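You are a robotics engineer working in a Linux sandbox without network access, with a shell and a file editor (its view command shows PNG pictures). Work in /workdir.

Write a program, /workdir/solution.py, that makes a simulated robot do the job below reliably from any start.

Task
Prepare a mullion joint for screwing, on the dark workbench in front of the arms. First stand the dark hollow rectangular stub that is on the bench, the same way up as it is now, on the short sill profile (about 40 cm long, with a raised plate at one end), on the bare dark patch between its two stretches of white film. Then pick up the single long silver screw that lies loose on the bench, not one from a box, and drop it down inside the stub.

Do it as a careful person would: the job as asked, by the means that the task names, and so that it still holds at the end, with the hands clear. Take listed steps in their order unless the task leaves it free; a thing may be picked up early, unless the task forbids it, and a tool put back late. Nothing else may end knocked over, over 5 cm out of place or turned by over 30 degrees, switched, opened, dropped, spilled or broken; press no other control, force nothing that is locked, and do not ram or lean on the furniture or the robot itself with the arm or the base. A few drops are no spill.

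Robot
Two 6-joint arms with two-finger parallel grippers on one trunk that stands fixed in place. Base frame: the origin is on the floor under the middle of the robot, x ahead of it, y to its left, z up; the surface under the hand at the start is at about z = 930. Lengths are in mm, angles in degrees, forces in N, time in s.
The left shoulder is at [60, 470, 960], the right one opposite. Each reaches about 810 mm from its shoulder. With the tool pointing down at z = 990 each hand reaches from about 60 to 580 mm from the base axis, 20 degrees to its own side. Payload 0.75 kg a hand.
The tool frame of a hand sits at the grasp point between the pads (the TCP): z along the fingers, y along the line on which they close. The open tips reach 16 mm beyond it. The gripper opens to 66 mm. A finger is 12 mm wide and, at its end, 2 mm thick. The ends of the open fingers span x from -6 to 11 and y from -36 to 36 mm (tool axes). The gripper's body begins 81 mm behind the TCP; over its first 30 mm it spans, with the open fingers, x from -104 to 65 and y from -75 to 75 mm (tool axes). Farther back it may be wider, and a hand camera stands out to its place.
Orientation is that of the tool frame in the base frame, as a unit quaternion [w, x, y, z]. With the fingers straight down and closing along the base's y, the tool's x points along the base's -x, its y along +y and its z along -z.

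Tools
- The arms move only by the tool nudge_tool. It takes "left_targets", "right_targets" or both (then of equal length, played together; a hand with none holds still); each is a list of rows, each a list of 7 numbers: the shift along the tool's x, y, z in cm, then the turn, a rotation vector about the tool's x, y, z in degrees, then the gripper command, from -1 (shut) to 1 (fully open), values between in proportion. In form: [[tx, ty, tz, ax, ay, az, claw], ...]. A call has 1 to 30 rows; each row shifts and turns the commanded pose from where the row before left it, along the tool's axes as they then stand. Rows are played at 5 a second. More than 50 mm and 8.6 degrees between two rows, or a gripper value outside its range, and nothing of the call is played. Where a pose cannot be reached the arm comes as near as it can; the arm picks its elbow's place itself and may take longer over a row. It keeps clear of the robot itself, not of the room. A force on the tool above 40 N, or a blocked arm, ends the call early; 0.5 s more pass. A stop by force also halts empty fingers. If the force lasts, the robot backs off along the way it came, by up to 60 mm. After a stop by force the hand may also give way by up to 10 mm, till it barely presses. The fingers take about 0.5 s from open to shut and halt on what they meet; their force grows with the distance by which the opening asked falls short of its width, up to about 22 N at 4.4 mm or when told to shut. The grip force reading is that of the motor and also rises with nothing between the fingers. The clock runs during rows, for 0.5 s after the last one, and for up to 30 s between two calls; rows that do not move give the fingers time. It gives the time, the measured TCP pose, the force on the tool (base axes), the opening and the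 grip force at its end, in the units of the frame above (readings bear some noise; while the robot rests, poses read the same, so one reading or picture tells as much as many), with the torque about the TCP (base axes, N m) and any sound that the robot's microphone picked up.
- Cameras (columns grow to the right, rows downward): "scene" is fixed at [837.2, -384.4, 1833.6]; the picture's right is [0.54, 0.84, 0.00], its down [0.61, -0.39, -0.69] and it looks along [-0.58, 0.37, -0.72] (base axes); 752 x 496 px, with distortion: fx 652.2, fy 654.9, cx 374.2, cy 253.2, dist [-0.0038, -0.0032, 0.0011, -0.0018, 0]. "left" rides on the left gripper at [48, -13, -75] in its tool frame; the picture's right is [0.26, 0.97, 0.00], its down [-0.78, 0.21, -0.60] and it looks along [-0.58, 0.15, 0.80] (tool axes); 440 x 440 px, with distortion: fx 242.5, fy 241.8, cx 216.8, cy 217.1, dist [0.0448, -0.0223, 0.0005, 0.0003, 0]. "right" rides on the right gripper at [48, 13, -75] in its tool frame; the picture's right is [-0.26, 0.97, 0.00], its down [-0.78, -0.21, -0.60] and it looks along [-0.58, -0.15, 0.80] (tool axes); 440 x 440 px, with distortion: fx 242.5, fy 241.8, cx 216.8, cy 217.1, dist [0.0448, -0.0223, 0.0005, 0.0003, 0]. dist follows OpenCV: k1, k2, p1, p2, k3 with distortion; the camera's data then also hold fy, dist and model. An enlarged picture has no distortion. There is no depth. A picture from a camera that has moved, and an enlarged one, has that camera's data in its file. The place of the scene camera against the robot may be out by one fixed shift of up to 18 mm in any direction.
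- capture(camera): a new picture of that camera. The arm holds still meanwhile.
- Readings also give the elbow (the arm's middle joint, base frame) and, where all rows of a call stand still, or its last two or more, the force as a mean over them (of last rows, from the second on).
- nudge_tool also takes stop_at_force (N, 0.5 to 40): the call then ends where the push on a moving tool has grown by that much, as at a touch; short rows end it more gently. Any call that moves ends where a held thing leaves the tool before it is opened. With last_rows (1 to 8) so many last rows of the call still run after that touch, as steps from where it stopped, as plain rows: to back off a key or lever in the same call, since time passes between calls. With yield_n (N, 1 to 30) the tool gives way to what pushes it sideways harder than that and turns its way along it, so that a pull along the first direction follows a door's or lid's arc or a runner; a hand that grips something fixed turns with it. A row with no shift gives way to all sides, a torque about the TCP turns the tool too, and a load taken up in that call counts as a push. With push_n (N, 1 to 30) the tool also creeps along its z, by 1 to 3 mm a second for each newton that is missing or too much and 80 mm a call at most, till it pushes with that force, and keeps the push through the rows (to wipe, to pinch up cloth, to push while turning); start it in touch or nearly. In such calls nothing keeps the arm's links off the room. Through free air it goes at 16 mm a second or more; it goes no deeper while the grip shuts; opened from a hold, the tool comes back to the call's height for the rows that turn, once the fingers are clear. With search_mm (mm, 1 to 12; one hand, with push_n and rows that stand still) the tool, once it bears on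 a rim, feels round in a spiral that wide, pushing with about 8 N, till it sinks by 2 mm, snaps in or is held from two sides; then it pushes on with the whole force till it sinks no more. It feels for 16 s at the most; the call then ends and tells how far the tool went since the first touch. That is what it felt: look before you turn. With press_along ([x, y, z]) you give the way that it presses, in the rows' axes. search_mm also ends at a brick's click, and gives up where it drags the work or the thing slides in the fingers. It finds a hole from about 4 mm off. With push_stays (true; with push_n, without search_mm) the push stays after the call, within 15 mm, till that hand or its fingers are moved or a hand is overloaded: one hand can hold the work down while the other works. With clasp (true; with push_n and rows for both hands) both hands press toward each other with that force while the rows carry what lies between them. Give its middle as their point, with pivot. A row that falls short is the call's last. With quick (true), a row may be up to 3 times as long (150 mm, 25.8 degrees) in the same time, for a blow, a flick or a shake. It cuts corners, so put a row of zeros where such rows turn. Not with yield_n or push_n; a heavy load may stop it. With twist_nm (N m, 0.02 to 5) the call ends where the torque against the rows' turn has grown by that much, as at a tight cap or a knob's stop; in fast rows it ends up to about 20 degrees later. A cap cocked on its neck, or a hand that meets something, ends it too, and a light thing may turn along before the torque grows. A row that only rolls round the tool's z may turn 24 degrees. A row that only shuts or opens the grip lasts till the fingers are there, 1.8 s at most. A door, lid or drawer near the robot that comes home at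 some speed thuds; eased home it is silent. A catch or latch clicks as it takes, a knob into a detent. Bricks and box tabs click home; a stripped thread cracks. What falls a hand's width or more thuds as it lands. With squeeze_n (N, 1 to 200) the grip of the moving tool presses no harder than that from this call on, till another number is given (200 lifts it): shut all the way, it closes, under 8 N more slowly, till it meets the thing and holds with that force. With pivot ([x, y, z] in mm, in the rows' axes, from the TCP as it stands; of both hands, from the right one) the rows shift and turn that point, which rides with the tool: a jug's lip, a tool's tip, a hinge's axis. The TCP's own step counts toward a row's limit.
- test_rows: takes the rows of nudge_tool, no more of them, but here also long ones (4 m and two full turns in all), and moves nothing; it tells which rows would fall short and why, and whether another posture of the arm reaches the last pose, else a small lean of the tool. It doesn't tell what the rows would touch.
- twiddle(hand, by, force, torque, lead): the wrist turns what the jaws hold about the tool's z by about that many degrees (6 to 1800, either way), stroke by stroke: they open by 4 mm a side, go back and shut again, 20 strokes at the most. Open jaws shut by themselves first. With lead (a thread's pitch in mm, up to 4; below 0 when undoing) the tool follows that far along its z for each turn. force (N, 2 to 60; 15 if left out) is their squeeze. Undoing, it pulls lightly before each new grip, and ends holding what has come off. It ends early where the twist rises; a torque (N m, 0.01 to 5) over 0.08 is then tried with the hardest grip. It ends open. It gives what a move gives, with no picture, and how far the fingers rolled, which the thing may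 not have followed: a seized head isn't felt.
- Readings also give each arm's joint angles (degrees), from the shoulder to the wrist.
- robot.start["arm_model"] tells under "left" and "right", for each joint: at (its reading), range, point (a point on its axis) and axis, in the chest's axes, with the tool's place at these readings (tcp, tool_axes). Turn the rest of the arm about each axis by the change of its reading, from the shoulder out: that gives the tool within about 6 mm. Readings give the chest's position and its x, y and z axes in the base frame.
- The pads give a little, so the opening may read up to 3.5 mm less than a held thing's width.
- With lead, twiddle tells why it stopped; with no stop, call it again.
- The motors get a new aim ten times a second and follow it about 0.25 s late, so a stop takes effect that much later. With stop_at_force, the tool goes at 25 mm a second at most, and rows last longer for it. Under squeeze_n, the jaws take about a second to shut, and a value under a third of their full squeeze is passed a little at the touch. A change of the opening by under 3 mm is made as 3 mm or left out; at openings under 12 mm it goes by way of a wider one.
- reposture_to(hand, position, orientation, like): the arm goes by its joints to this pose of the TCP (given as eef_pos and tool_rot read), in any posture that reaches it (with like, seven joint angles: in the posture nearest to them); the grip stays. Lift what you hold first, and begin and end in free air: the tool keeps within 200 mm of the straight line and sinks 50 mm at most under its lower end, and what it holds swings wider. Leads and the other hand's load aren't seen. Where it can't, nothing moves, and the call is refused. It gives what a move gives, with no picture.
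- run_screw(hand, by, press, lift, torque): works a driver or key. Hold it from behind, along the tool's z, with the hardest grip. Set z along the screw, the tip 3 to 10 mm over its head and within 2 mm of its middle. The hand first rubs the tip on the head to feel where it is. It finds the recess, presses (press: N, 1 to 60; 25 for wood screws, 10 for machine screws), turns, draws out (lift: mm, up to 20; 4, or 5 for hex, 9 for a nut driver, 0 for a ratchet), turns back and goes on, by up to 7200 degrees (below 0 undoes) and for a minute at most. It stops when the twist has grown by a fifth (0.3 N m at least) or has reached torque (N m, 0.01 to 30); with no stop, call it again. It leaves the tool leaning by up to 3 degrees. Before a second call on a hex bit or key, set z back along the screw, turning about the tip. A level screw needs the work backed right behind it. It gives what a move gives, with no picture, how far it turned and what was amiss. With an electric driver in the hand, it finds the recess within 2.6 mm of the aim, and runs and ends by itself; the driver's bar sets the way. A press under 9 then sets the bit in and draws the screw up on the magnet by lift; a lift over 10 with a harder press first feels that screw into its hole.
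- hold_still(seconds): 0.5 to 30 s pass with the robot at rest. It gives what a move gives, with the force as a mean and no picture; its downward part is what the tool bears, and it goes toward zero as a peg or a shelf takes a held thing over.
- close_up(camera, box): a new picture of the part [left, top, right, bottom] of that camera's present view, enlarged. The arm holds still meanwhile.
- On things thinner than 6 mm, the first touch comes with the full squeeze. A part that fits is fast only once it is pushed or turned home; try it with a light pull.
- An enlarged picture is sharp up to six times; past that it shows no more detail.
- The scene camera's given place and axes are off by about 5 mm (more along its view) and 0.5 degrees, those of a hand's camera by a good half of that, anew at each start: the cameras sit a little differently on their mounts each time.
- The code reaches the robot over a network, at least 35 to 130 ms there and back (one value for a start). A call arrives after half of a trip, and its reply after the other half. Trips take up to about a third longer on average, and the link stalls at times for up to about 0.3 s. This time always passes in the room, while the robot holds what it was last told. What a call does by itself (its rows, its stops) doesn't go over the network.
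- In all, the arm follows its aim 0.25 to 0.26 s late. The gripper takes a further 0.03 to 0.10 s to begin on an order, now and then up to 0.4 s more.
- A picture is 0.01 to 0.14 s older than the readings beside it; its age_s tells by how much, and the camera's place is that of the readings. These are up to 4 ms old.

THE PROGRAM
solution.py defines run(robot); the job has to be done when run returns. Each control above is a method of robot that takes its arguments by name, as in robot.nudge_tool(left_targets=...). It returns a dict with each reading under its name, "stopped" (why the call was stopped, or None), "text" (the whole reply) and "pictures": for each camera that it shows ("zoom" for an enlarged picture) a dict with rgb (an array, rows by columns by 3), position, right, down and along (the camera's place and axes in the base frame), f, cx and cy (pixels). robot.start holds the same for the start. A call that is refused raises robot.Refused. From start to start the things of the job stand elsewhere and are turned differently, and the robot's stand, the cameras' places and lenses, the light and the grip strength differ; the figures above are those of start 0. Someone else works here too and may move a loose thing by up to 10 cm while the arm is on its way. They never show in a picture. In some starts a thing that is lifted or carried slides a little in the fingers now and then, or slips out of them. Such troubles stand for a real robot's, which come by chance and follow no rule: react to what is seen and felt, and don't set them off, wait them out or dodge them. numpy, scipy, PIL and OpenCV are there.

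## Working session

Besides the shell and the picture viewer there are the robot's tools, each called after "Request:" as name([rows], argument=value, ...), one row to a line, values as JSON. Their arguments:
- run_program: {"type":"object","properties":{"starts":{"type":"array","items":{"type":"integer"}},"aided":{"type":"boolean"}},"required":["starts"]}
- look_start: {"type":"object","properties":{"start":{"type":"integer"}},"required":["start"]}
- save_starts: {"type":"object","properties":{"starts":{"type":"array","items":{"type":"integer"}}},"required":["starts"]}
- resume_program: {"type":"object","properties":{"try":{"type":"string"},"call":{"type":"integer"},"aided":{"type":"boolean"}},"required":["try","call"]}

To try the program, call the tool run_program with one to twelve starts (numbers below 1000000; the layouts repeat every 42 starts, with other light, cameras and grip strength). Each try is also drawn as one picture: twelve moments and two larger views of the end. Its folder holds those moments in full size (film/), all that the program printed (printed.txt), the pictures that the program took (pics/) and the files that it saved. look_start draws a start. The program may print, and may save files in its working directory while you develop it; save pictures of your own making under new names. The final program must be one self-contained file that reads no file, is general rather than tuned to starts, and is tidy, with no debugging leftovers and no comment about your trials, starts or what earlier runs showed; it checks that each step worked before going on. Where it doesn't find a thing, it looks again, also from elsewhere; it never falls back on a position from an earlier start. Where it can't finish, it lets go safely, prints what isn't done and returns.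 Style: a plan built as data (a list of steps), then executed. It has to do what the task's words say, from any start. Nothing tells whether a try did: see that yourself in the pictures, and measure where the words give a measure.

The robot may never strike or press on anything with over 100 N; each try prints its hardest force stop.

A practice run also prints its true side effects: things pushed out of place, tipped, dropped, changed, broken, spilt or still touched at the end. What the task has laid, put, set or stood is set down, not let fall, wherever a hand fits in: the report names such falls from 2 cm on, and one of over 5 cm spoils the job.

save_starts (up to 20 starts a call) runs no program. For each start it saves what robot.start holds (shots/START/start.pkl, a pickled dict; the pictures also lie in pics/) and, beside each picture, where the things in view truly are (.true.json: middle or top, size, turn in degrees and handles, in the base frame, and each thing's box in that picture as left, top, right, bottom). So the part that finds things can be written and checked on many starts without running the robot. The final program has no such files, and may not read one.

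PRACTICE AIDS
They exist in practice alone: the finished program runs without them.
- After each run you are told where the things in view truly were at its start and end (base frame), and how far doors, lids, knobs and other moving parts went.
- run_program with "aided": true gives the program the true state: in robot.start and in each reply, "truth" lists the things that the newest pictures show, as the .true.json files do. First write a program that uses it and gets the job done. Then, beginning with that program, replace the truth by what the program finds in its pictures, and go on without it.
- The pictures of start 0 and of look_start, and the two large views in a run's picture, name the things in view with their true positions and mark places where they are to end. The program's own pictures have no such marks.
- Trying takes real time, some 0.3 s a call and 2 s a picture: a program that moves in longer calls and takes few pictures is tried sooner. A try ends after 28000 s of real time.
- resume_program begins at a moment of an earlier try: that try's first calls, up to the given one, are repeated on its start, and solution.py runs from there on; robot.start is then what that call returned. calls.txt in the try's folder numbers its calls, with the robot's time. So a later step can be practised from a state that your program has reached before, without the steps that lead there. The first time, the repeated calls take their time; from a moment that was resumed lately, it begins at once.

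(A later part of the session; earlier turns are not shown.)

View /workdir/end033.png

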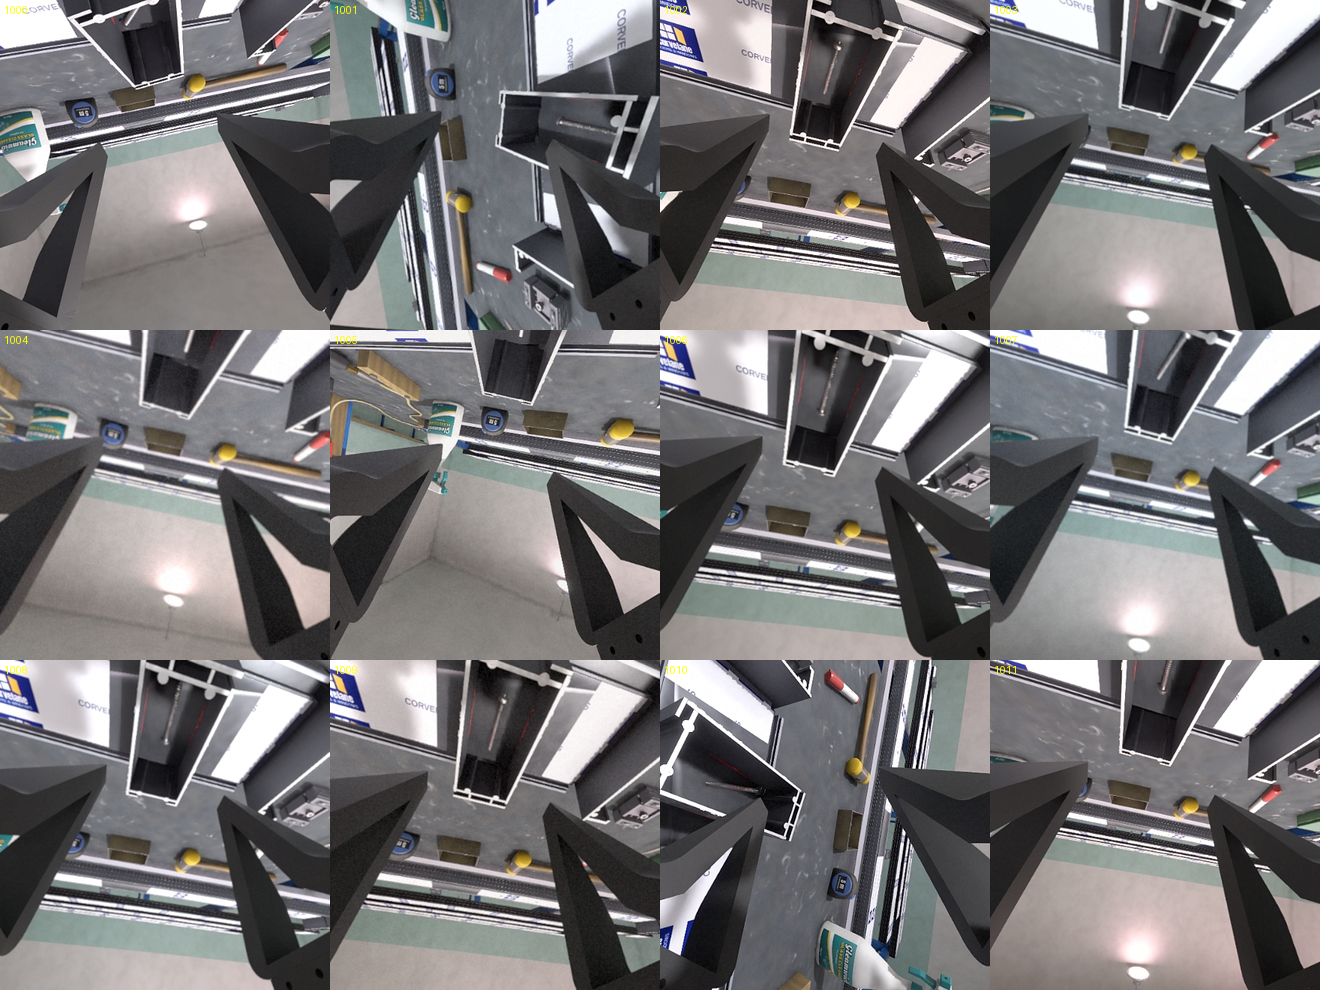

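Request:
run_program(starts=[1012,1013,1014,1015,1016,1017,1018,1019,1020,1021])

```text
start 1012: the program ran to its end; ended at 141 s after 79 calls; force stops 0; side effects: none; picture: runs/034_start1012/film.png
truly, at the start (base frame, mm): grey mullion stub middle [352.0, -36.0, 955.0], turned -42.0 degrees; sill profile top top [550.0, 40.0, 975.0], turned 180.0 degrees; long screw middle [432.0, -136.0, 934.0], turned -57.0 degrees; grey mullion stub bore top [349.0, -33.0, 930.0], turned -42.0 degrees; front sill screw middle [550.0, -150.0, 964.0], turned 180.0 degrees; rear sill screw middle [550.0, -210.0, 964.0], turned 180.0 degrees; short sill profile middle [550.0, -50.0, 952.0], turned 180.0 degrees; grey air screwdriver spindle middle [585.0, -269.0, 951.0], turned to 0.0 degrees (shut 0.0, open 360.0); hand screwdriver middle [645.0, 449.0, 945.0], turned -12.0 degrees; grey air screwdriver direction switch middle [560.0, -390.0, 953.0], slid to 0.0 (shut 0.0, open 12.0); grey air screwdriver middle [673.0, -359.0, 947.0], turned 90.0 degrees; second connector near cheek middle [630.0, 318.0, 947.0], slid to 3.2 (shut 0.0, open 3.0); second connector screw middle [630.0, 300.0, 959.0], turned to 1800.0 degrees (shut 0.0, open 1800.0); grey air screwdriver trigger middle [624.0, -357.0, 950.0], slid to -0.0 (shut 0.0, open 6.0); mullion connector middle [630.0, 300.0, 945.0], turned 180.0 degrees; second connector far cheek middle [630.0, 281.0, 947.0], slid to 3.2 (shut 0.0, open 3.0)
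truly, at the end (base frame, mm): grey mullion stub middle [555.0, 53.0, 1000.0], turned -6.0 degrees; sill profile top top [550.0, 40.0, 975.0], turned 180.0 degrees; long screw middle [548.0, 51.0, 979.0], turned -6.0 degrees; grey mullion stub bore top [551.0, 54.0, 975.0], turned -6.0 degrees; scrap tin middle [560.0, -530.0, 960.0], turned 180.0 degrees; grey air screwdriver direction switch middle [560.0, -390.0, 953.0], slid to 0.0 (shut 0.0, open 12.0); hand screwdriver middle [645.0, 449.0, 945.0], turned -12.0 degrees; grey air screwdriver middle [673.0, -359.0, 947.0], turned 90.0 degrees; black-topped battery middle [574.0, -674.0, 953.0], turned -95.0 degrees; grey air screwdriver trigger middle [624.0, -357.0, 950.0], slid to -0.0 (shut 0.0, open 6.0); second connector near cheek middle [630.0, 318.0, 947.0], slid to 3.2 (shut 0.0, open 3.0); second connector screw middle [630.0, 300.0, 959.0], turned to 1800.0 degrees (shut 0.0, open 1800.0); mullion connector middle [630.0, 300.0, 945.0], turned 180.0 degrees; second connector far cheek middle [630.0, 281.0, 947.0], slid to 3.2 (shut 0.0, open 3.0); sill end channel middle [548.0, 153.0, 959.0], slid to 9.0 (shut 0.0, open 20.0)
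truly, parts that move: grey air screwdriver spindle turns from 0 (shut) to 360 (open) degrees: 0 at the start, 0 to 0 on the way, 0 at the end; grey air screwdriver direction switch slides from 0 (shut) to 12 (open) mm: 0 at the start, 0 to 0 on the way, 0 at the end; second connector near cheek slides from 0 (shut) to 3 (open) mm: 3.2 at the start, 3.2 to 3.2 on the way, 3.2 at the end; second connector screw turns from 0 (shut) to 1800 (open) degrees: 1800 at the start, 1800 to 1800 on the way, 1800 at the end; grey air screwdriver trigger slides from 0 (shut) to 6 (open) mm: -0 at the start, -0 to -0 on the way, -0 at the end; second connector far cheek slides from 0 (shut) to 3 (open) mm: 3.2 at the start, 3.2 to 3.2 on the way, 3.2 at the end; sill end channel slides from 0 (shut) to 20 (open) mm: 9 at the start, 9 to 9 on the way, 9 at the end
Done: find the sill and the stub
Done: have the stub the right way up
Done: stand the stub on the bare patch
Done: find the screw
Done: drop the screw into the stub
Done: see the screw lie inside the stub
Done: take the hands clear

start 1013: the program ran to its end; ended at 109 s after 73 calls; force stops 0; side effects: none; picture: runs/034_start1013/film.png
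truly, at the start (base frame, mm): grey mullion stub middle [398.0, 214.0, 955.0], turned -130.0 degrees; sill profile top top [550.0, 240.0, 975.0], turned 180.0 degrees; long screw middle [446.0, 49.0, 934.0], turned -24.0 degrees; grey mullion stub bore top [401.0, 217.0, 930.0], turned -130.0 degrees; black-topped battery middle [575.0, -473.0, 953.0], turned -95.0 degrees; scrap tin middle [560.0, -330.0, 960.0], turned -180.0 degrees; short sill profile middle [550.0, 150.0, 952.0], turned 180.0 degrees; sill end channel middle [548.0, 354.0, 959.0], slid to 9.0 (shut 0.0, open 20.0); front sill screw middle [550.0, 50.0, 964.0], turned 180.0 degrees; rear sill screw middle [550.0, -10.0, 964.0], turned 180.0 degrees; battery charger plug middle [690.0, -637.0, 1060.0], turned -180.0 degrees
truly, at the end (base frame, mm): grey mullion stub middle [551.0, 254.0, 1000.0], turned -180.0 degrees; sill profile top top [550.0, 240.0, 975.0], turned 180.0 degrees; long screw middle [550.0, 253.0, 979.0], turned 1.0 degrees; grey mullion stub bore top [555.0, 254.0, 975.0], turned -180.0 degrees; black-topped battery middle [575.0, -473.0, 953.0], turned -95.0 degrees; sill end channel middle [548.0, 354.0, 959.0], slid to 9.0 (shut 0.0, open 20.0); scrap tin middle [560.0, -330.0, 960.0], turned -180.0 degrees; second connector screw middle [630.0, 500.0, 959.0], turned to 1800.0 degrees (shut 0.0, open 1800.0); second connector far cheek middle [630.0, 481.0, 947.0], slid to 3.2 (shut 0.0, open 3.0); second connector near cheek middle [630.0, 519.0, 947.0], slid to 3.2 (shut 0.0, open 3.0); mullion connector middle [630.0, 500.0, 945.0], turned 180.0 degrees; hand screwdriver middle [645.0, 649.0, 945.0], turned -12.0 degrees; battery charger plug middle [690.0,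 -637.0, 1060.0], turned -180.0 degrees
truly, parts that move: sill end channel slides from 0 (shut) to 20 (open) mm: 9 at the start, 9 to 9 on the way, 9 at the end; second connector screw turns from 0 (shut) to 1800 (open) degrees: 1800 at the start, 1800 to 1800 on the way, 1800 at the end; second connector far cheek slides from 0 (shut) to 3 (open) mm: 3.2 at the start, 3.2 to 3.2 on the way, 3.2 at the end; second connector near cheek slides from 0 (shut) to 3 (open) mm: 3.2 at the start, 3.2 to 3.2 on the way, 3.2 at the end; grey air screwdriver spindle turns from 0 (shut) to 360 (open) degrees: 0 at the start, 0 to 0 on the way, 0 at the end; grey air screwdriver direction switch slides from 0 (shut) to 12 (open) mm: 0 at the start, 0 to 0 on the way, 0 at the end; grey air screwdriver trigger slides from 0 (shut) to 6 (open) mm: -0 at the start, -0 to -0 on the way, -0 at the end; spray bottle trigger turns from 0 (shut) to 20 (open) degrees: -0 at the start, -0 to -0 on the way, -0 at the end
Done: find the sill and the stub
Done: have the stub the right way up
Done: stand the stub on the bare patch
Done: find the screw
Done: drop the screw into the stub
Done: see the screw lie inside the stub
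Done: take the hands clear

start 1014: the program ran to its end; ended at 107 s after 72 calls; force stops 0; side effects: none; picture: runs/034_start1014/film.png
truly, at the start (base frame, mm): grey mullion stub middle [409.0, 99.0, 955.0], turned -29.0 degrees; sill profile top top [550.0, 190.0, 975.0], turned 180.0 degrees; long screw middle [413.0, -20.0, 934.0], turned 82.0 degrees; grey mullion stub bore top [406.0, 101.0, 930.0], turned -29.0 degrees; scrap tin middle [560.0, -380.0, 960.0], turned -180.0 degrees; black-topped battery middle [575.0, -523.0, 953.0], turned -95.0 degrees; sill end channel middle [548.0, 304.0, 959.0], slid to 9.0 (shut 0.0, open 20.0); short sill profile middle [550.0, 100.0, 952.0], turned 180.0 degrees; front sill screw middle [550.0, 0.0, 964.0], turned 180.0 degrees; rear sill screw middle [550.0, -60.0, 964.0], turned 180.0 degrees
truly, at the end (base frame, mm): grey mullion stub middle [553.0, 205.0, 1000.0], turned 0.0 degrees; sill profile top top [550.0, 190.0, 975.0], turned 180.0 degrees; long screw middle [555.0, 205.0, 979.0], turned 180.0 degrees; grey mullion stub bore top [549.0, 205.0, 975.0], turned 0.0 degrees; scrap tin middle [560.0, -380.0, 960.0], turned -180.0 degrees; black-topped battery middle [575.0, -523.0, 953.0], turned -95.0 degrees; sill end channel middle [548.0, 304.0, 959.0], slid to 9.0 (shut 0.0, open 20.0); second connector screw middle [630.0, 450.0, 959.0], turned to 1800.0 degrees (shut 0.0, open 1800.0); hand screwdriver middle [645.0, 599.0, 945.0], turned -12.0 degrees; second connector near cheek middle [630.0, 469.0, 947.0], slid to 3.2 (shut 0.0, open 3.0); second connector far cheek middle [630.0, 431.0, 947.0], slid to 3.2 (shut 0.0, open 3.0); mullion connector middle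 [630.0, 450.0, 945.0], turned 180.0 degrees
truly, parts that move: sill end channel slides from 0 (shut) to 20 (open) mm: 9 at the start, 9 to 9 on the way, 9 at the end; second connector screw turns from 0 (shut) to 1800 (open) degrees: 1800 at the start, 1800 to 1800 on the way, 1800 at the end; second connector near cheek slides from 0 (shut) to 3 (open) mm: 3.2 at the start, 3.2 to 3.2 on the way, 3.2 at the end; second connector far cheek slides from 0 (shut) to 3 (open) mm: 3.2 at the start, 3.2 to 3.2 on the way, 3.2 at the end; grey air screwdriver spindle turns from 0 (shut) to 360 (open) degrees: 0 at the start, 0 to 0 on the way, 0 at the end; grey air screwdriver direction switch slides from 0 (shut) to 12 (open) mm: 0 at the start, 0 to 0 on the way, 0 at the end; grey air screwdriver trigger slides from 0 (shut) to 6 (open) mm: -0 at the start, -0 to -0 on the way, -0 at the end; spray bottle trigger turns from 0 (shut) to 20 (open) degrees: -0 at the start, -0 to -0 on the way, -0 at the end
Done: find the sill and the stub
Done: have the stub the right way up
Done: stand the stub on the bare patch
Done: find the screw
Done: drop the screw into the stub
Done: see the screw lie inside the stub
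Done: take the hands clear

start 1015: the program ran to its end; ended at 117 s after 70 calls; force stops 0; side effects: none; picture: runs/034_start1015/film.png
truly, at the start (base frame, mm): grey mullion stub middle [288.0, 188.0, 955.0], turned -72.0 degrees; sill profile top top [550.0, 140.0, 975.0], turned 180.0 degrees; long screw middle [408.0, -62.0, 934.0], turned -4.0 degrees; grey mullion stub bore top [287.0, 192.0, 930.0], turned -72.0 degrees; scrap tin middle [560.0, -430.0, 960.0], turned -180.0 degrees; black-topped battery middle [575.0, -573.0, 953.0], turned -95.0 degrees; sill end channel middle [548.0, 254.0, 959.0], slid to 9.0 (shut 0.0, open 20.0); grey air screwdriver direction switch middle [560.0, -290.0, 953.0], slid to 0.0 (shut 0.0, open 12.0); short sill profile middle [550.0, 50.0, 952.0], turned 180.0 degrees; grey air screwdriver middle [673.0, -259.0, 947.0], turned 90.0 degrees
truly, at the end (base frame, mm): grey mullion stub middle [549.0, 157.0, 1000.0], turned 0.0 degrees; sill profile top top [550.0, 140.0, 975.0], turned 180.0 degrees; long screw middle [540.0, 157.0, 979.0], turned 0.0 degrees; grey mullion stub bore top [545.0, 157.0, 975.0], turned 0.0 degrees; scrap tin middle [560.0, -430.0, 960.0], turned -180.0 degrees; black-topped battery middle [575.0, -573.0, 953.0], turned -95.0 degrees; grey air screwdriver direction switch middle [560.0, -290.0, 953.0], slid to 0.0 (shut 0.0, open 12.0); hand screwdriver middle [645.0, 549.0, 945.0], turned -12.0 degrees; sill end channel middle [548.0, 254.0, 959.0], slid to 9.0 (shut 0.0, open 20.0); second connector screw middle [630.0, 400.0, 959.0], turned to 1800.0 degrees (shut 0.0, open 1800.0); second connector near cheek middle [630.0, 419.0, 947.0],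 slid to 3.2 (shut 0.0, open 3.0); mullion connector middle [630.0, 400.0, 945.0], turned 180.0 degrees; second connector far cheek middle [630.0, 381.0, 947.0], slid to 3.2 (shut 0.0, open 3.0); grey air screwdriver middle [673.0, -259.0, 947.0], turned 90.0 degrees
truly, parts that move: sill end channel slides from 0 (shut) to 20 (open) mm: 9 at the start, 9 to 9 on the way, 9 at the end; grey air screwdriver direction switch slides from 0 (shut) to 12 (open) mm: 0 at the start, 0 to 0 on the way, 0 at the end; second connector screw turns from 0 (shut) to 1800 (open) degrees: 1800 at the start, 1800 to 1800 on the way, 1800 at the end; second connector near cheek slides from 0 (shut) to 3 (open) mm: 3.2 at the start, 3.2 to 3.2 on the way, 3.2 at the end; second connector far cheek slides from 0 (shut) to 3 (open) mm: 3.2 at the start, 3.2 to 3.2 on the way, 3.2 at the end; grey air screwdriver trigger slides from 0 (shut) to 6 (open) mm: -0 at the start, -0 to -0 on the way, -0 at the end; grey air screwdriver spindle turns from 0 (shut) to 360 (open) degrees: 0 at the start, 0 to 0 on the way, 0 at the end
Done: find the sill and the stub
Done: have the stub the right way up
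Done: stand the stub on the bare patch
Done: find the screw
Done: drop the screw into the stub
Done: see the screw lie inside the stub
Done: take the hands clear

start 1016: the program ran to its end; ended at 89 s after 65 calls; force stops 0; side effects: none; picture: runs/034_start1016/film.png
truly, at the start (base frame, mm): grey mullion stub middle [309.0, 185.0, 955.0], turned 16.0 degrees; sill profile top top [550.0, 290.0, 975.0], turned 180.0 degrees; long screw middle [439.0, 89.0, 934.0], turned 116.0 degrees; grey mullion stub bore top [305.0, 184.0, 930.0], turned 16.0 degrees; sill end channel middle [548.0, 404.0, 959.0], slid to 9.0 (shut 0.0, open 20.0); black-topped battery middle [575.0, -423.0, 953.0], turned -95.0 degrees; short sill profile middle [550.0, 200.0, 952.0], turned 180.0 degrees; battery charger plug middle [690.0, -587.0, 1060.0], turned -180.0 degrees; second connector far cheek middle [630.0, 531.0, 947.0], slid to 3.2 (shut 0.0, open 3.0); second connector screw middle [630.0, 550.0, 959.0], turned to 1800.0 degrees (shut 0.0, open 1800.0); mullion connector middle [630.0, 550.0, 945.0], turned 180.0 degrees; second connector near cheek middle [630.0, 569.0, 947.0], slid to 3.2 (shut 0.0, open 3.0); front sill screw middle [550.0, 100.0, 964.0], turned 180.0 degrees
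truly, at the end (base frame, mm): grey mullion stub middle [550.0, 307.0, 1000.0], turned 0.0 degrees; sill profile top top [550.0, 290.0, 975.0], turned 180.0 degrees; long screw middle [550.0, 307.0, 979.0], turned 180.0 degrees; grey mullion stub bore top [546.0, 307.0, 975.0], turned 0.0 degrees; sill end channel middle [548.0, 404.0, 959.0], slid to 9.0 (shut 0.0, open 20.0); black-topped battery middle [575.0, -423.0, 953.0], turned -95.0 degrees; second connector screw middle [630.0, 550.0, 959.0], turned to 1800.0 degrees (shut 0.0, open 1800.0); second connector far cheek middle [630.0, 531.0, 947.0], slid to 3.2 (shut 0.0, open 3.0); mullion connector middle [630.0, 550.0, 945.0], turned 180.0 degrees; second connector near cheek middle [630.0, 569.0, 947.0], slid to 3.2 (shut 0.0, open 3.0); battery charger plug middle [690.0, -587.0, 1060.0], turned -180.0 degrees; short sill profile middle [550.0, 200.0, 952.0], turned 180.0 degrees; hand screwdriver middle [645.0, 699.0, 945.0], turned -12.0 degrees
truly, parts that move: sill end channel slides from 0 (shut) to 20 (open) mm: 9 at the start, 9 to 9 on the way, 9 at the end; second connector far cheek slides from 0 (shut) to 3 (open) mm: 3.2 at the start, 3.2 to 3.2 on the way, 3.2 at the end; second connector screw turns from 0 (shut) to 1800 (open) degrees: 1800 at the start, 1800 to 1800 on the way, 1800 at the end; second connector near cheek slides from 0 (shut) to 3 (open) mm: 3.2 at the start, 3.2 to 3.2 on the way, 3.2 at the end; grey air screwdriver spindle turns from 0 (shut) to 360 (open) degrees: 0 at the start, 0 to 0 on the way, 0 at the end; grey air screwdriver direction switch slides from 0 (shut) to 12 (open) mm: 0 at the start, 0 to 0 on the way, 0 at the end; grey air screwdriver trigger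 slides from 0 (shut) to 6 (open) mm: -0 at the start, -0 to -0 on the way, -0 at the end; spray bottle trigger turns from 0 (shut) to 20 (open) degrees: -0 at the start, -0 to -0 on the way, -0 at the end
Done: find the sill and the stub
Done: have the stub the right way up
Done: stand the stub on the bare patch
Done: find the screw
Done: drop the screw into the stub
Done: see the screw lie inside the stub
Done: take the hands clear

start 1017: the program ran to its end; ended at 141 s after 73 calls; force stops 0; side effects: none; picture: runs/034_start1017/film.png
truly, at the start (base frame, mm): grey mullion stub middle [310.0, 32.0, 955.0], turned 174.0 degrees; sill profile top top [550.0, 40.0, 975.0], turned 180.0 degrees; long screw middle [404.0, -132.0, 934.0], turned -40.0 degrees; grey mullion stub bore top [314.0, 31.0, 930.0], turned 174.0 degrees; sill end channel middle [548.0, 153.0, 959.0], slid to 9.0 (shut 0.0, open 20.0); front sill screw middle [550.0, -150.0, 964.0], turned 180.0 degrees; rear sill screw middle [550.0, -210.0, 964.0], turned 180.0 degrees; short sill profile middle [550.0, -50.0, 952.0], turned 180.0 degrees; grey air screwdriver spindle middle [585.0, -269.0, 951.0], turned to 0.0 degrees (shut 0.0, open 360.0)
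truly, at the end (base frame, mm): grey mullion stub middle [553.0, 54.0, 1000.0], turned 175.0 degrees; sill profile top top [550.0, 40.0, 975.0], turned 180.0 degrees; long screw middle [546.0, 54.0, 979.0], turned -5.0 degrees; grey mullion stub bore top [557.0, 53.0, 975.0], turned 175.0 degrees; scrap tin middle [560.0, -530.0, 960.0], turned 180.0 degrees; grey air screwdriver direction switch middle [560.0, -390.0, 953.0], slid to 0.0 (shut 0.0, open 12.0); aluminium scrap middle [560.0, -549.0, 939.0], turned -90.0 degrees; hand screwdriver middle [645.0, 449.0, 945.0], turned -12.0 degrees; grey air screwdriver middle [673.0, -359.0, 947.0], turned 90.0 degrees; black-topped battery middle [574.0, -674.0, 953.0], turned -95.0 degrees; grey air screwdriver trigger middle [624.0, -357.0, 950.0], slid to -0.0 (shut 0.0, open 6.0); rear sill screw middle [550.0, -210.0, 964.0], turned 180.0 degrees; second connector near cheek middle [630.0, 318.0, 947.0], slid to 3.2 (shut 0.0, open 3.0); second connector screw middle [630.0, 300.0, 959.0], turned to 1800.0 degrees (shut 0.0, open 1800.0); mullion connector middle [630.0, 300.0, 945.0], turned 180.0 degrees; second connector far cheek middle [630.0, 281.0, 947.0], slid to 3.2 (shut 0.0, open 3.0)
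truly, parts that move: sill end channel slides from 0 (shut) to 20 (open) mm: 9 at the start, 9 to 9 on the way, 9 at the end; grey air screwdriver spindle turns from 0 (shut) to 360 (open) degrees: 0 at the start, 0 to 0 on the way, 0 at the end; second connector near cheek slides from 0 (shut) to 3 (open) mm: 3.2 at the start, 3.2 to 3.2 on the way, 3.2 at the end; second connector screw turns from 0 (shut) to 1800 (open) degrees: 1800 at the start, 1800 to 1800 on the way, 1800 at the end; second connector far cheek slides from 0 (shut) to 3 (open) mm: 3.2 at the start, 3.2 to 3.2 on the way, 3.2 at the end; grey air screwdriver trigger slides from 0 (shut) to 6 (open) mm: -0 at the start, -0 to -0 on the way, -0 at the end; grey air screwdriver direction switch slides from 0 (shut) to 12 (open) mm: 0 at the start, 0 to 0 on the way, 0 at the end
Done: find the sill and the stub
Done: have the stub the right way up
Done: stand the stub on the bare patch
Done: find the screw
Done: drop the screw into the stub
Done: see the screw lie inside the stub
Done: take the hands clear

start 1018: the program ran to its end; ended at 226 s after 124 calls; force stops 0; side effects: none; picture: runs/034_start1018/film.png
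truly, at the start (base frame, mm): grey mullion stub middle [458.0, 123.0, 955.0], turned -125.0 degrees; sill profile top top [650.0, 140.0, 975.0], turned 180.0 degrees; long screw middle [515.0, -60.0, 934.0], turned -116.0 degrees; grey mullion stub bore top [460.0, 126.0, 930.0], turned -125.0 degrees; scrap tin middle [660.0, -430.0, 960.0], turned -180.0 degrees; aluminium scrap middle [660.0, -449.0, 939.0], turned -90.0 degrees; sill end channel middle [648.0, 254.0, 959.0], slid to 9.0 (shut 0.0, open 20.0); black-topped battery middle [675.0, -573.0, 953.0], turned -95.0 degrees
truly, at the end (base frame, mm): grey mullion stub middle [652.0, 153.0, 1000.0], turned -5.0 degrees; sill profile top top [650.0, 140.0, 975.0], turned 180.0 degrees; long screw middle [645.0, 152.0, 978.0], turned 2.0 degrees; grey mullion stub bore top [648.0, 154.0, 975.0], turned -5.0 degrees; scrap tin middle [660.0, -430.0, 960.0], turned -180.0 degrees; aluminium scrap middle [660.0, -449.0, 939.0], turned -90.0 degrees
truly, parts that move: sill end channel slides from 0 (shut) to 20 (open) mm: 9 at the start, 9 to 9 on the way, 9 at the end; second connector far cheek slides from 0 (shut) to 3 (open) mm: 3.2 at the start, 3.2 to 3.2 on the way, 3.2 at the end; second connector screw turns from 0 (shut) to 1800 (open) degrees: 1800 at the start, 1800 to 1800 on the way, 1800 at the end; second connector near cheek slides from 0 (shut) to 3 (open) mm: 3.2 at the start, 3.2 to 3.2 on the way, 3.2 at the end; grey air screwdriver spindle turns from 0 (shut) to 360 (open) degrees: 0 at the start, 0 to 0 on the way, 0 at the end; grey air screwdriver direction switch slides from 0 (shut) to 12 (open) mm: 0 at the start, 0 to 0 on the way, 0 at the end; grey air screwdriver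 trigger slides from 0 (shut) to 6 (open) mm: -0 at the start, -0 to -0 on the way, -0 at the end; spray bottle trigger turns from 0 (shut) to 20 (open) degrees: -0 at the start, -0 to -0 on the way, -0 at the end
Done: find the sill and the stub
Done: have the stub the right way up
Done: stand the stub on the bare patch
Done: find the screw
Done: drop the screw into the stub
Done: see the screw lie inside the stub
Done: take the hands clear

start 1019: the program ran to its end; ended at 146 s after 79 calls; force stops 0; side effects: none; picture: runs/034_start1019/film.png
truly, at the start (base frame, mm): grey mullion stub middle [384.0, 69.0, 955.0], turned -171.0 degrees; sill profile top top [600.0, -10.0, 975.0], turned 180.0 degrees; long screw middle [503.0, -210.0, 934.0], turned 84.0 degrees; grey mullion stub bore top [388.0, 70.0, 930.0], turned -171.0 degrees; front sill screw middle [600.0, -200.0, 964.0], turned 180.0 degrees; short sill profile middle [600.0, -100.0, 952.0], turned 180.0 degrees; sill end channel middle [598.0, 103.0, 959.0], slid to 9.0 (shut 0.0, open 20.0); rear sill screw middle [600.0, -260.0, 964.0], turned 180.0 degrees
truly, at the end (base frame, mm): grey mullion stub middle [603.0, 6.0, 1000.0], turned -165.0 degrees; sill profile top top [600.0, -10.0, 975.0], turned 180.0 degrees; long screw middle [620.0, 13.0, 979.0], turned 27.0 degrees; grey mullion stub bore top [607.0, 7.0, 975.0], turned -165.0 degrees; grey air screwdriver direction switch middle [610.0, -440.0, 953.0], slid to 0.0 (shut 0.0, open 12.0); scrap tin middle [610.0, -580.0, 960.0], turned 180.0 degrees; rear sill screw middle [600.0, -260.0, 964.0], turned 180.0 degrees; grey air screwdriver middle [723.0, -409.0, 947.0], turned 90.0 degrees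; grey air screwdriver spindle middle [635.0, -319.0, 951.0], turned to 0.0 degrees (shut 0.0, open 360.0); hand screwdriver middle [695.0, 399.0, 945.0], turned -12.0 degrees; grey air screwdriver trigger middle [674.0, -407.0, 950.0], slid to -0.0 (shut 0.0, open 6.0); front sill screw middle [600.0, -200.0, 964.0], turned 180.0 degrees
truly, parts that move: sill end channel slides from 0 (shut) to 20 (open) mm: 9 at the start, 9 to 9 on the way, 9 at the end; grey air screwdriver direction switch slides from 0 (shut) to 12 (open) mm: 0 at the start, 0 to 0 on the way, 0 at the end; grey air screwdriver spindle turns from 0 (shut) to 360 (open) degrees: 0 at the start, 0 to 0 on the way, 0 at the end; grey air screwdriver trigger slides from 0 (shut) to 6 (open) mm: -0 at the start, -0 to -0 on the way, -0 at the end; second connector screw turns from 0 (shut) to 1800 (open) degrees: 1800 at the start, 1800 to 1800 on the way, 1800 at the end; second connector far cheek slides from 0 (shut) to 3 (open) mm: 3.2 at the start, 3.2 to 3.2 on the way, 3.2 at the end; second connector near cheek slides from 0 (shut) to 3 (open) mm: 3.2 at the start, 3.2 to 3.2 on the way, 3.2 at the end; spray bottle trigger turns from 0 (shut) to 20 (open) degrees: -0 at the start, -0 to -0 on the way, -0 at the end
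Done: find the sill and the stub
Done: have the stub the right way up
Done: stand the stub on the bare patch
Done: find the screw
Done: drop the screw into the stub
Done: see the screw lie inside the stub
Done: take the hands clear

start 1020: the program ran to its end; ended at 115 s after 67 calls; force stops 0; side effects: none; picture: runs/034_start1020/film.png
truly, at the start (base frame, mm): grey mullion stub middle [315.0, 138.0, 955.0], turned 6.0 degrees; sill profile top top [550.0, 190.0, 975.0], turned 180.0 degrees; long screw middle [410.0, 13.0, 934.0], turned 55.0 degrees; grey mullion stub bore top [311.0, 138.0, 930.0], turned 6.0 degrees; scrap tin middle [560.0, -380.0, 960.0], turned -180.0 degrees; black-topped battery middle [575.0, -523.0, 953.0], turned -95.0 degrees; aluminium scrap middle [560.0, -399.0, 939.0], turned -90.0 degrees; sill end channel middle [548.0, 304.0, 959.0], slid to 9.0 (shut 0.0, open 20.0); aluminium scrap middle [560.0, -380.0, 939.0], turned -90.0 degrees; short sill profile middle [550.0, 100.0, 952.0], turned 180.0 degrees; front sill screw middle [550.0, 0.0, 964.0], turned 180.0 degrees; grey air screwdriver direction switch middle [560.0, -240.0, 953.0], slid to 0.0 (shut 0.0, open 12.0); rear sill screw middle [550.0, -60.0, 964.0], turned 180.0 degrees; grey air screwdriver middle [673.0, -209.0, 947.0], turned 90.0 degrees
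truly, at the end (base frame, mm): grey mullion stub middle [546.0, 206.0, 1000.0], turned 0.0 degrees; sill profile top top [550.0, 190.0, 975.0], turned 180.0 degrees; long screw middle [547.0, 205.0, 979.0], turned 180.0 degrees; grey mullion stub bore top [542.0, 206.0, 975.0], turned 0.0 degrees; scrap tin middle [560.0, -380.0, 960.0], turned -180.0 degrees; black-topped battery middle [575.0, -523.0, 953.0], turned -95.0 degrees; aluminium scrap middle [560.0, -399.0, 939.0], turned -90.0 degrees; aluminium scrap middle [560.0, -380.0, 939.0], turned -90.0 degrees; sill end channel middle [548.0, 304.0, 959.0], slid to 9.0 (shut 0.0, open 20.0); second connector screw middle [630.0, 450.0, 959.0], turned to 1800.0 degrees (shut 0.0, open 1800.0); hand screwdriver middle [645.0, 599.0, 945.0], turned -12.0 degrees; second connector near cheek middle [630.0, 469.0, 947.0], slid to 3.2 (shut 0.0, open 3.0); second connector far cheek middle [630.0, 431.0, 947.0], slid to 3.2 (shut 0.0, open 3.0); mullion connector middle [630.0, 450.0, 945.0], turned 180.0 degrees; grey air screwdriver direction switch middle [560.0, -240.0, 953.0], slid to 0.0 (shut 0.0, open 12.0); grey air screwdriver middle [673.0, -209.0, 947.0], turned 90.0 degrees
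truly, parts that move: sill end channel slides from 0 (shut) to 20 (open) mm: 9 at the start, 9 to 9 on the way, 9 at the end; grey air screwdriver direction switch slides from 0 (shut) to 12 (open) mm: 0 at the start, 0 to 0 on the way, 0 at the end; second connector screw turns from 0 (shut) to 1800 (open) degrees: 1800 at the start, 1800 to 1800 on the way, 1800 at the end; second connector near cheek slides from 0 (shut) to 3 (open) mm: 3.2 at the start, 3.2 to 3.2 on the way, 3.2 at the end; second connector far cheek slides from 0 (shut) to 3 (open) mm: 3.2 at the start, 3.2 to 3.2 on the way, 3.2 at the end; grey air screwdriver spindle turns from 0 (shut) to 360 (open) degrees: 0 at the start, 0 to 0 on the way, 0 at the end; grey air screwdriver trigger slides from 0 (shut) to 6 (open) mm: -0 at the start, -0 to -0 on the way, -0 at the end
Done: find the sill and the stub
Done: have the stub the right way up
Done: stand the stub on the bare patch
Done: find the screw
Done: drop the screw into the stub
Done: see the screw lie inside the stub
Done: take the hands clear

start 1021: the program ran to its end; ended at 103 s after 68 calls; force stops 0; side effects: none; picture: runs/034_start1021/film.png
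truly, at the start (base frame, mm): grey mullion stub middle [356.0, 58.0, 955.0], turned 97.0 degrees; sill profile top top [550.0, 240.0, 975.0], turned 180.0 degrees; long screw middle [430.0, 58.0, 934.0], turned -17.0 degrees; grey mullion stub bore top [356.0, 54.0, 930.0], turned 97.0 degrees; sill end channel middle [548.0, 354.0, 959.0], slid to 9.0 (shut 0.0, open 20.0); black-topped battery middle [575.0, -473.0, 953.0], turned -95.0 degrees; short sill profile middle [550.0, 150.0, 952.0], turned 180.0 degrees; scrap tin middle [560.0, -330.0, 960.0], turned -180.0 degrees; aluminium scrap middle [560.0, -349.0, 939.0], turned -90.0 degrees; aluminium scrap middle [560.0, -330.0, 939.0], turned -90.0 degrees; aluminium scrap middle [560.0, -311.0, 939.0], turned -90.0 degrees; rear sill screw middle [550.0, -10.0, 964.0], turned 180.0 degrees; grey air screwdriver direction switch middle [560.0, -190.0, 953.0], slid to 0.0 (shut 0.0, open 12.0); battery charger plug middle [690.0, -637.0, 1060.0], turned -180.0 degrees; second connector far cheek middle [630.0, 481.0, 947.0], slid to 3.2 (shut 0.0, open 3.0); second connector screw middle [630.0, 500.0, 959.0], turned to 1800.0 degrees (shut 0.0, open 1800.0)
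truly, at the end (base frame, mm): grey mullion stub middle [552.0, 256.0, 1000.0], turned 180.0 degrees; sill profile top top [550.0, 240.0, 975.0], turned 180.0 degrees; long screw middle [555.0, 255.0, 979.0], turned 0.0 degrees; grey mullion stub bore top [556.0, 256.0, 975.0], turned 180.0 degrees; black-topped battery middle [575.0, -473.0, 953.0], turned -95.0 degrees; sill end channel middle [548.0, 354.0, 959.0], slid to 9.0 (shut 0.0, open 20.0); scrap tin middle [560.0, -330.0, 960.0], turned -180.0 degrees; aluminium scrap middle [560.0, -349.0, 939.0], turned -90.0 degrees; aluminium scrap middle [560.0, -330.0, 939.0], turned -90.0 degrees; aluminium scrap middle [560.0, -311.0, 939.0], turned -90.0 degrees; second connector screw middle [630.0, 500.0, 959.0], turned to 1800.0 degrees (shut 0.0, open 1800.0); second connector far cheek middle [630.0, 481.0, 947.0], slid to 3.2 (shut 0.0, open 3.0); second connector near cheek middle [630.0, 519.0, 947.0], slid to 3.2 (shut 0.0, open 3.0); mullion connector middle [630.0, 500.0, 945.0], turned 180.0 degrees; hand screwdriver middle [645.0, 649.0, 945.0], turned -12.0 degrees; battery charger plug middle [690.0, -637.0, 1060.0], turned -180.0 degrees
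truly, parts that move: sill end channel slides from 0 (shut) to 20 (open) mm: 9 at the start, 9 to 9 on the way, 9 at the end; grey air screwdriver direction switch slides from 0 (shut) to 12 (open) mm: 0 at the start, 0 to 0 on the way, 0 at the end; second connector far cheek slides from 0 (shut) to 3 (open) mm: 3.2 at the start, 3.2 to 3.2 on the way, 3.2 at the end; second connector screw turns from 0 (shut) to 1800 (open) degrees: 1800 at the start, 1800 to 1800 on the way, 1800 at the end; second connector near cheek slides from 0 (shut) to 3 (open) mm: 3.2 at the start, 3.2 to 3.2 on the way, 3.2 at the end; grey air screwdriver spindle turns from 0 (shut) to 360 (open) degrees: 0 at the start, 0 to 0 on the way, 0 at the end; grey air screwdriver trigger slides from 0 (shut) to 6 (open) mm: -0 at the start, -0 to -0 on the way, -0 at the end
Done: find the sill and the stub
Done: have the stub the right way up
Done: stand the stub on the bare patch
Done: find the screw
Done: drop the screw into the stub
Done: see the screw lie inside the stub
Done: take the hands clear
```

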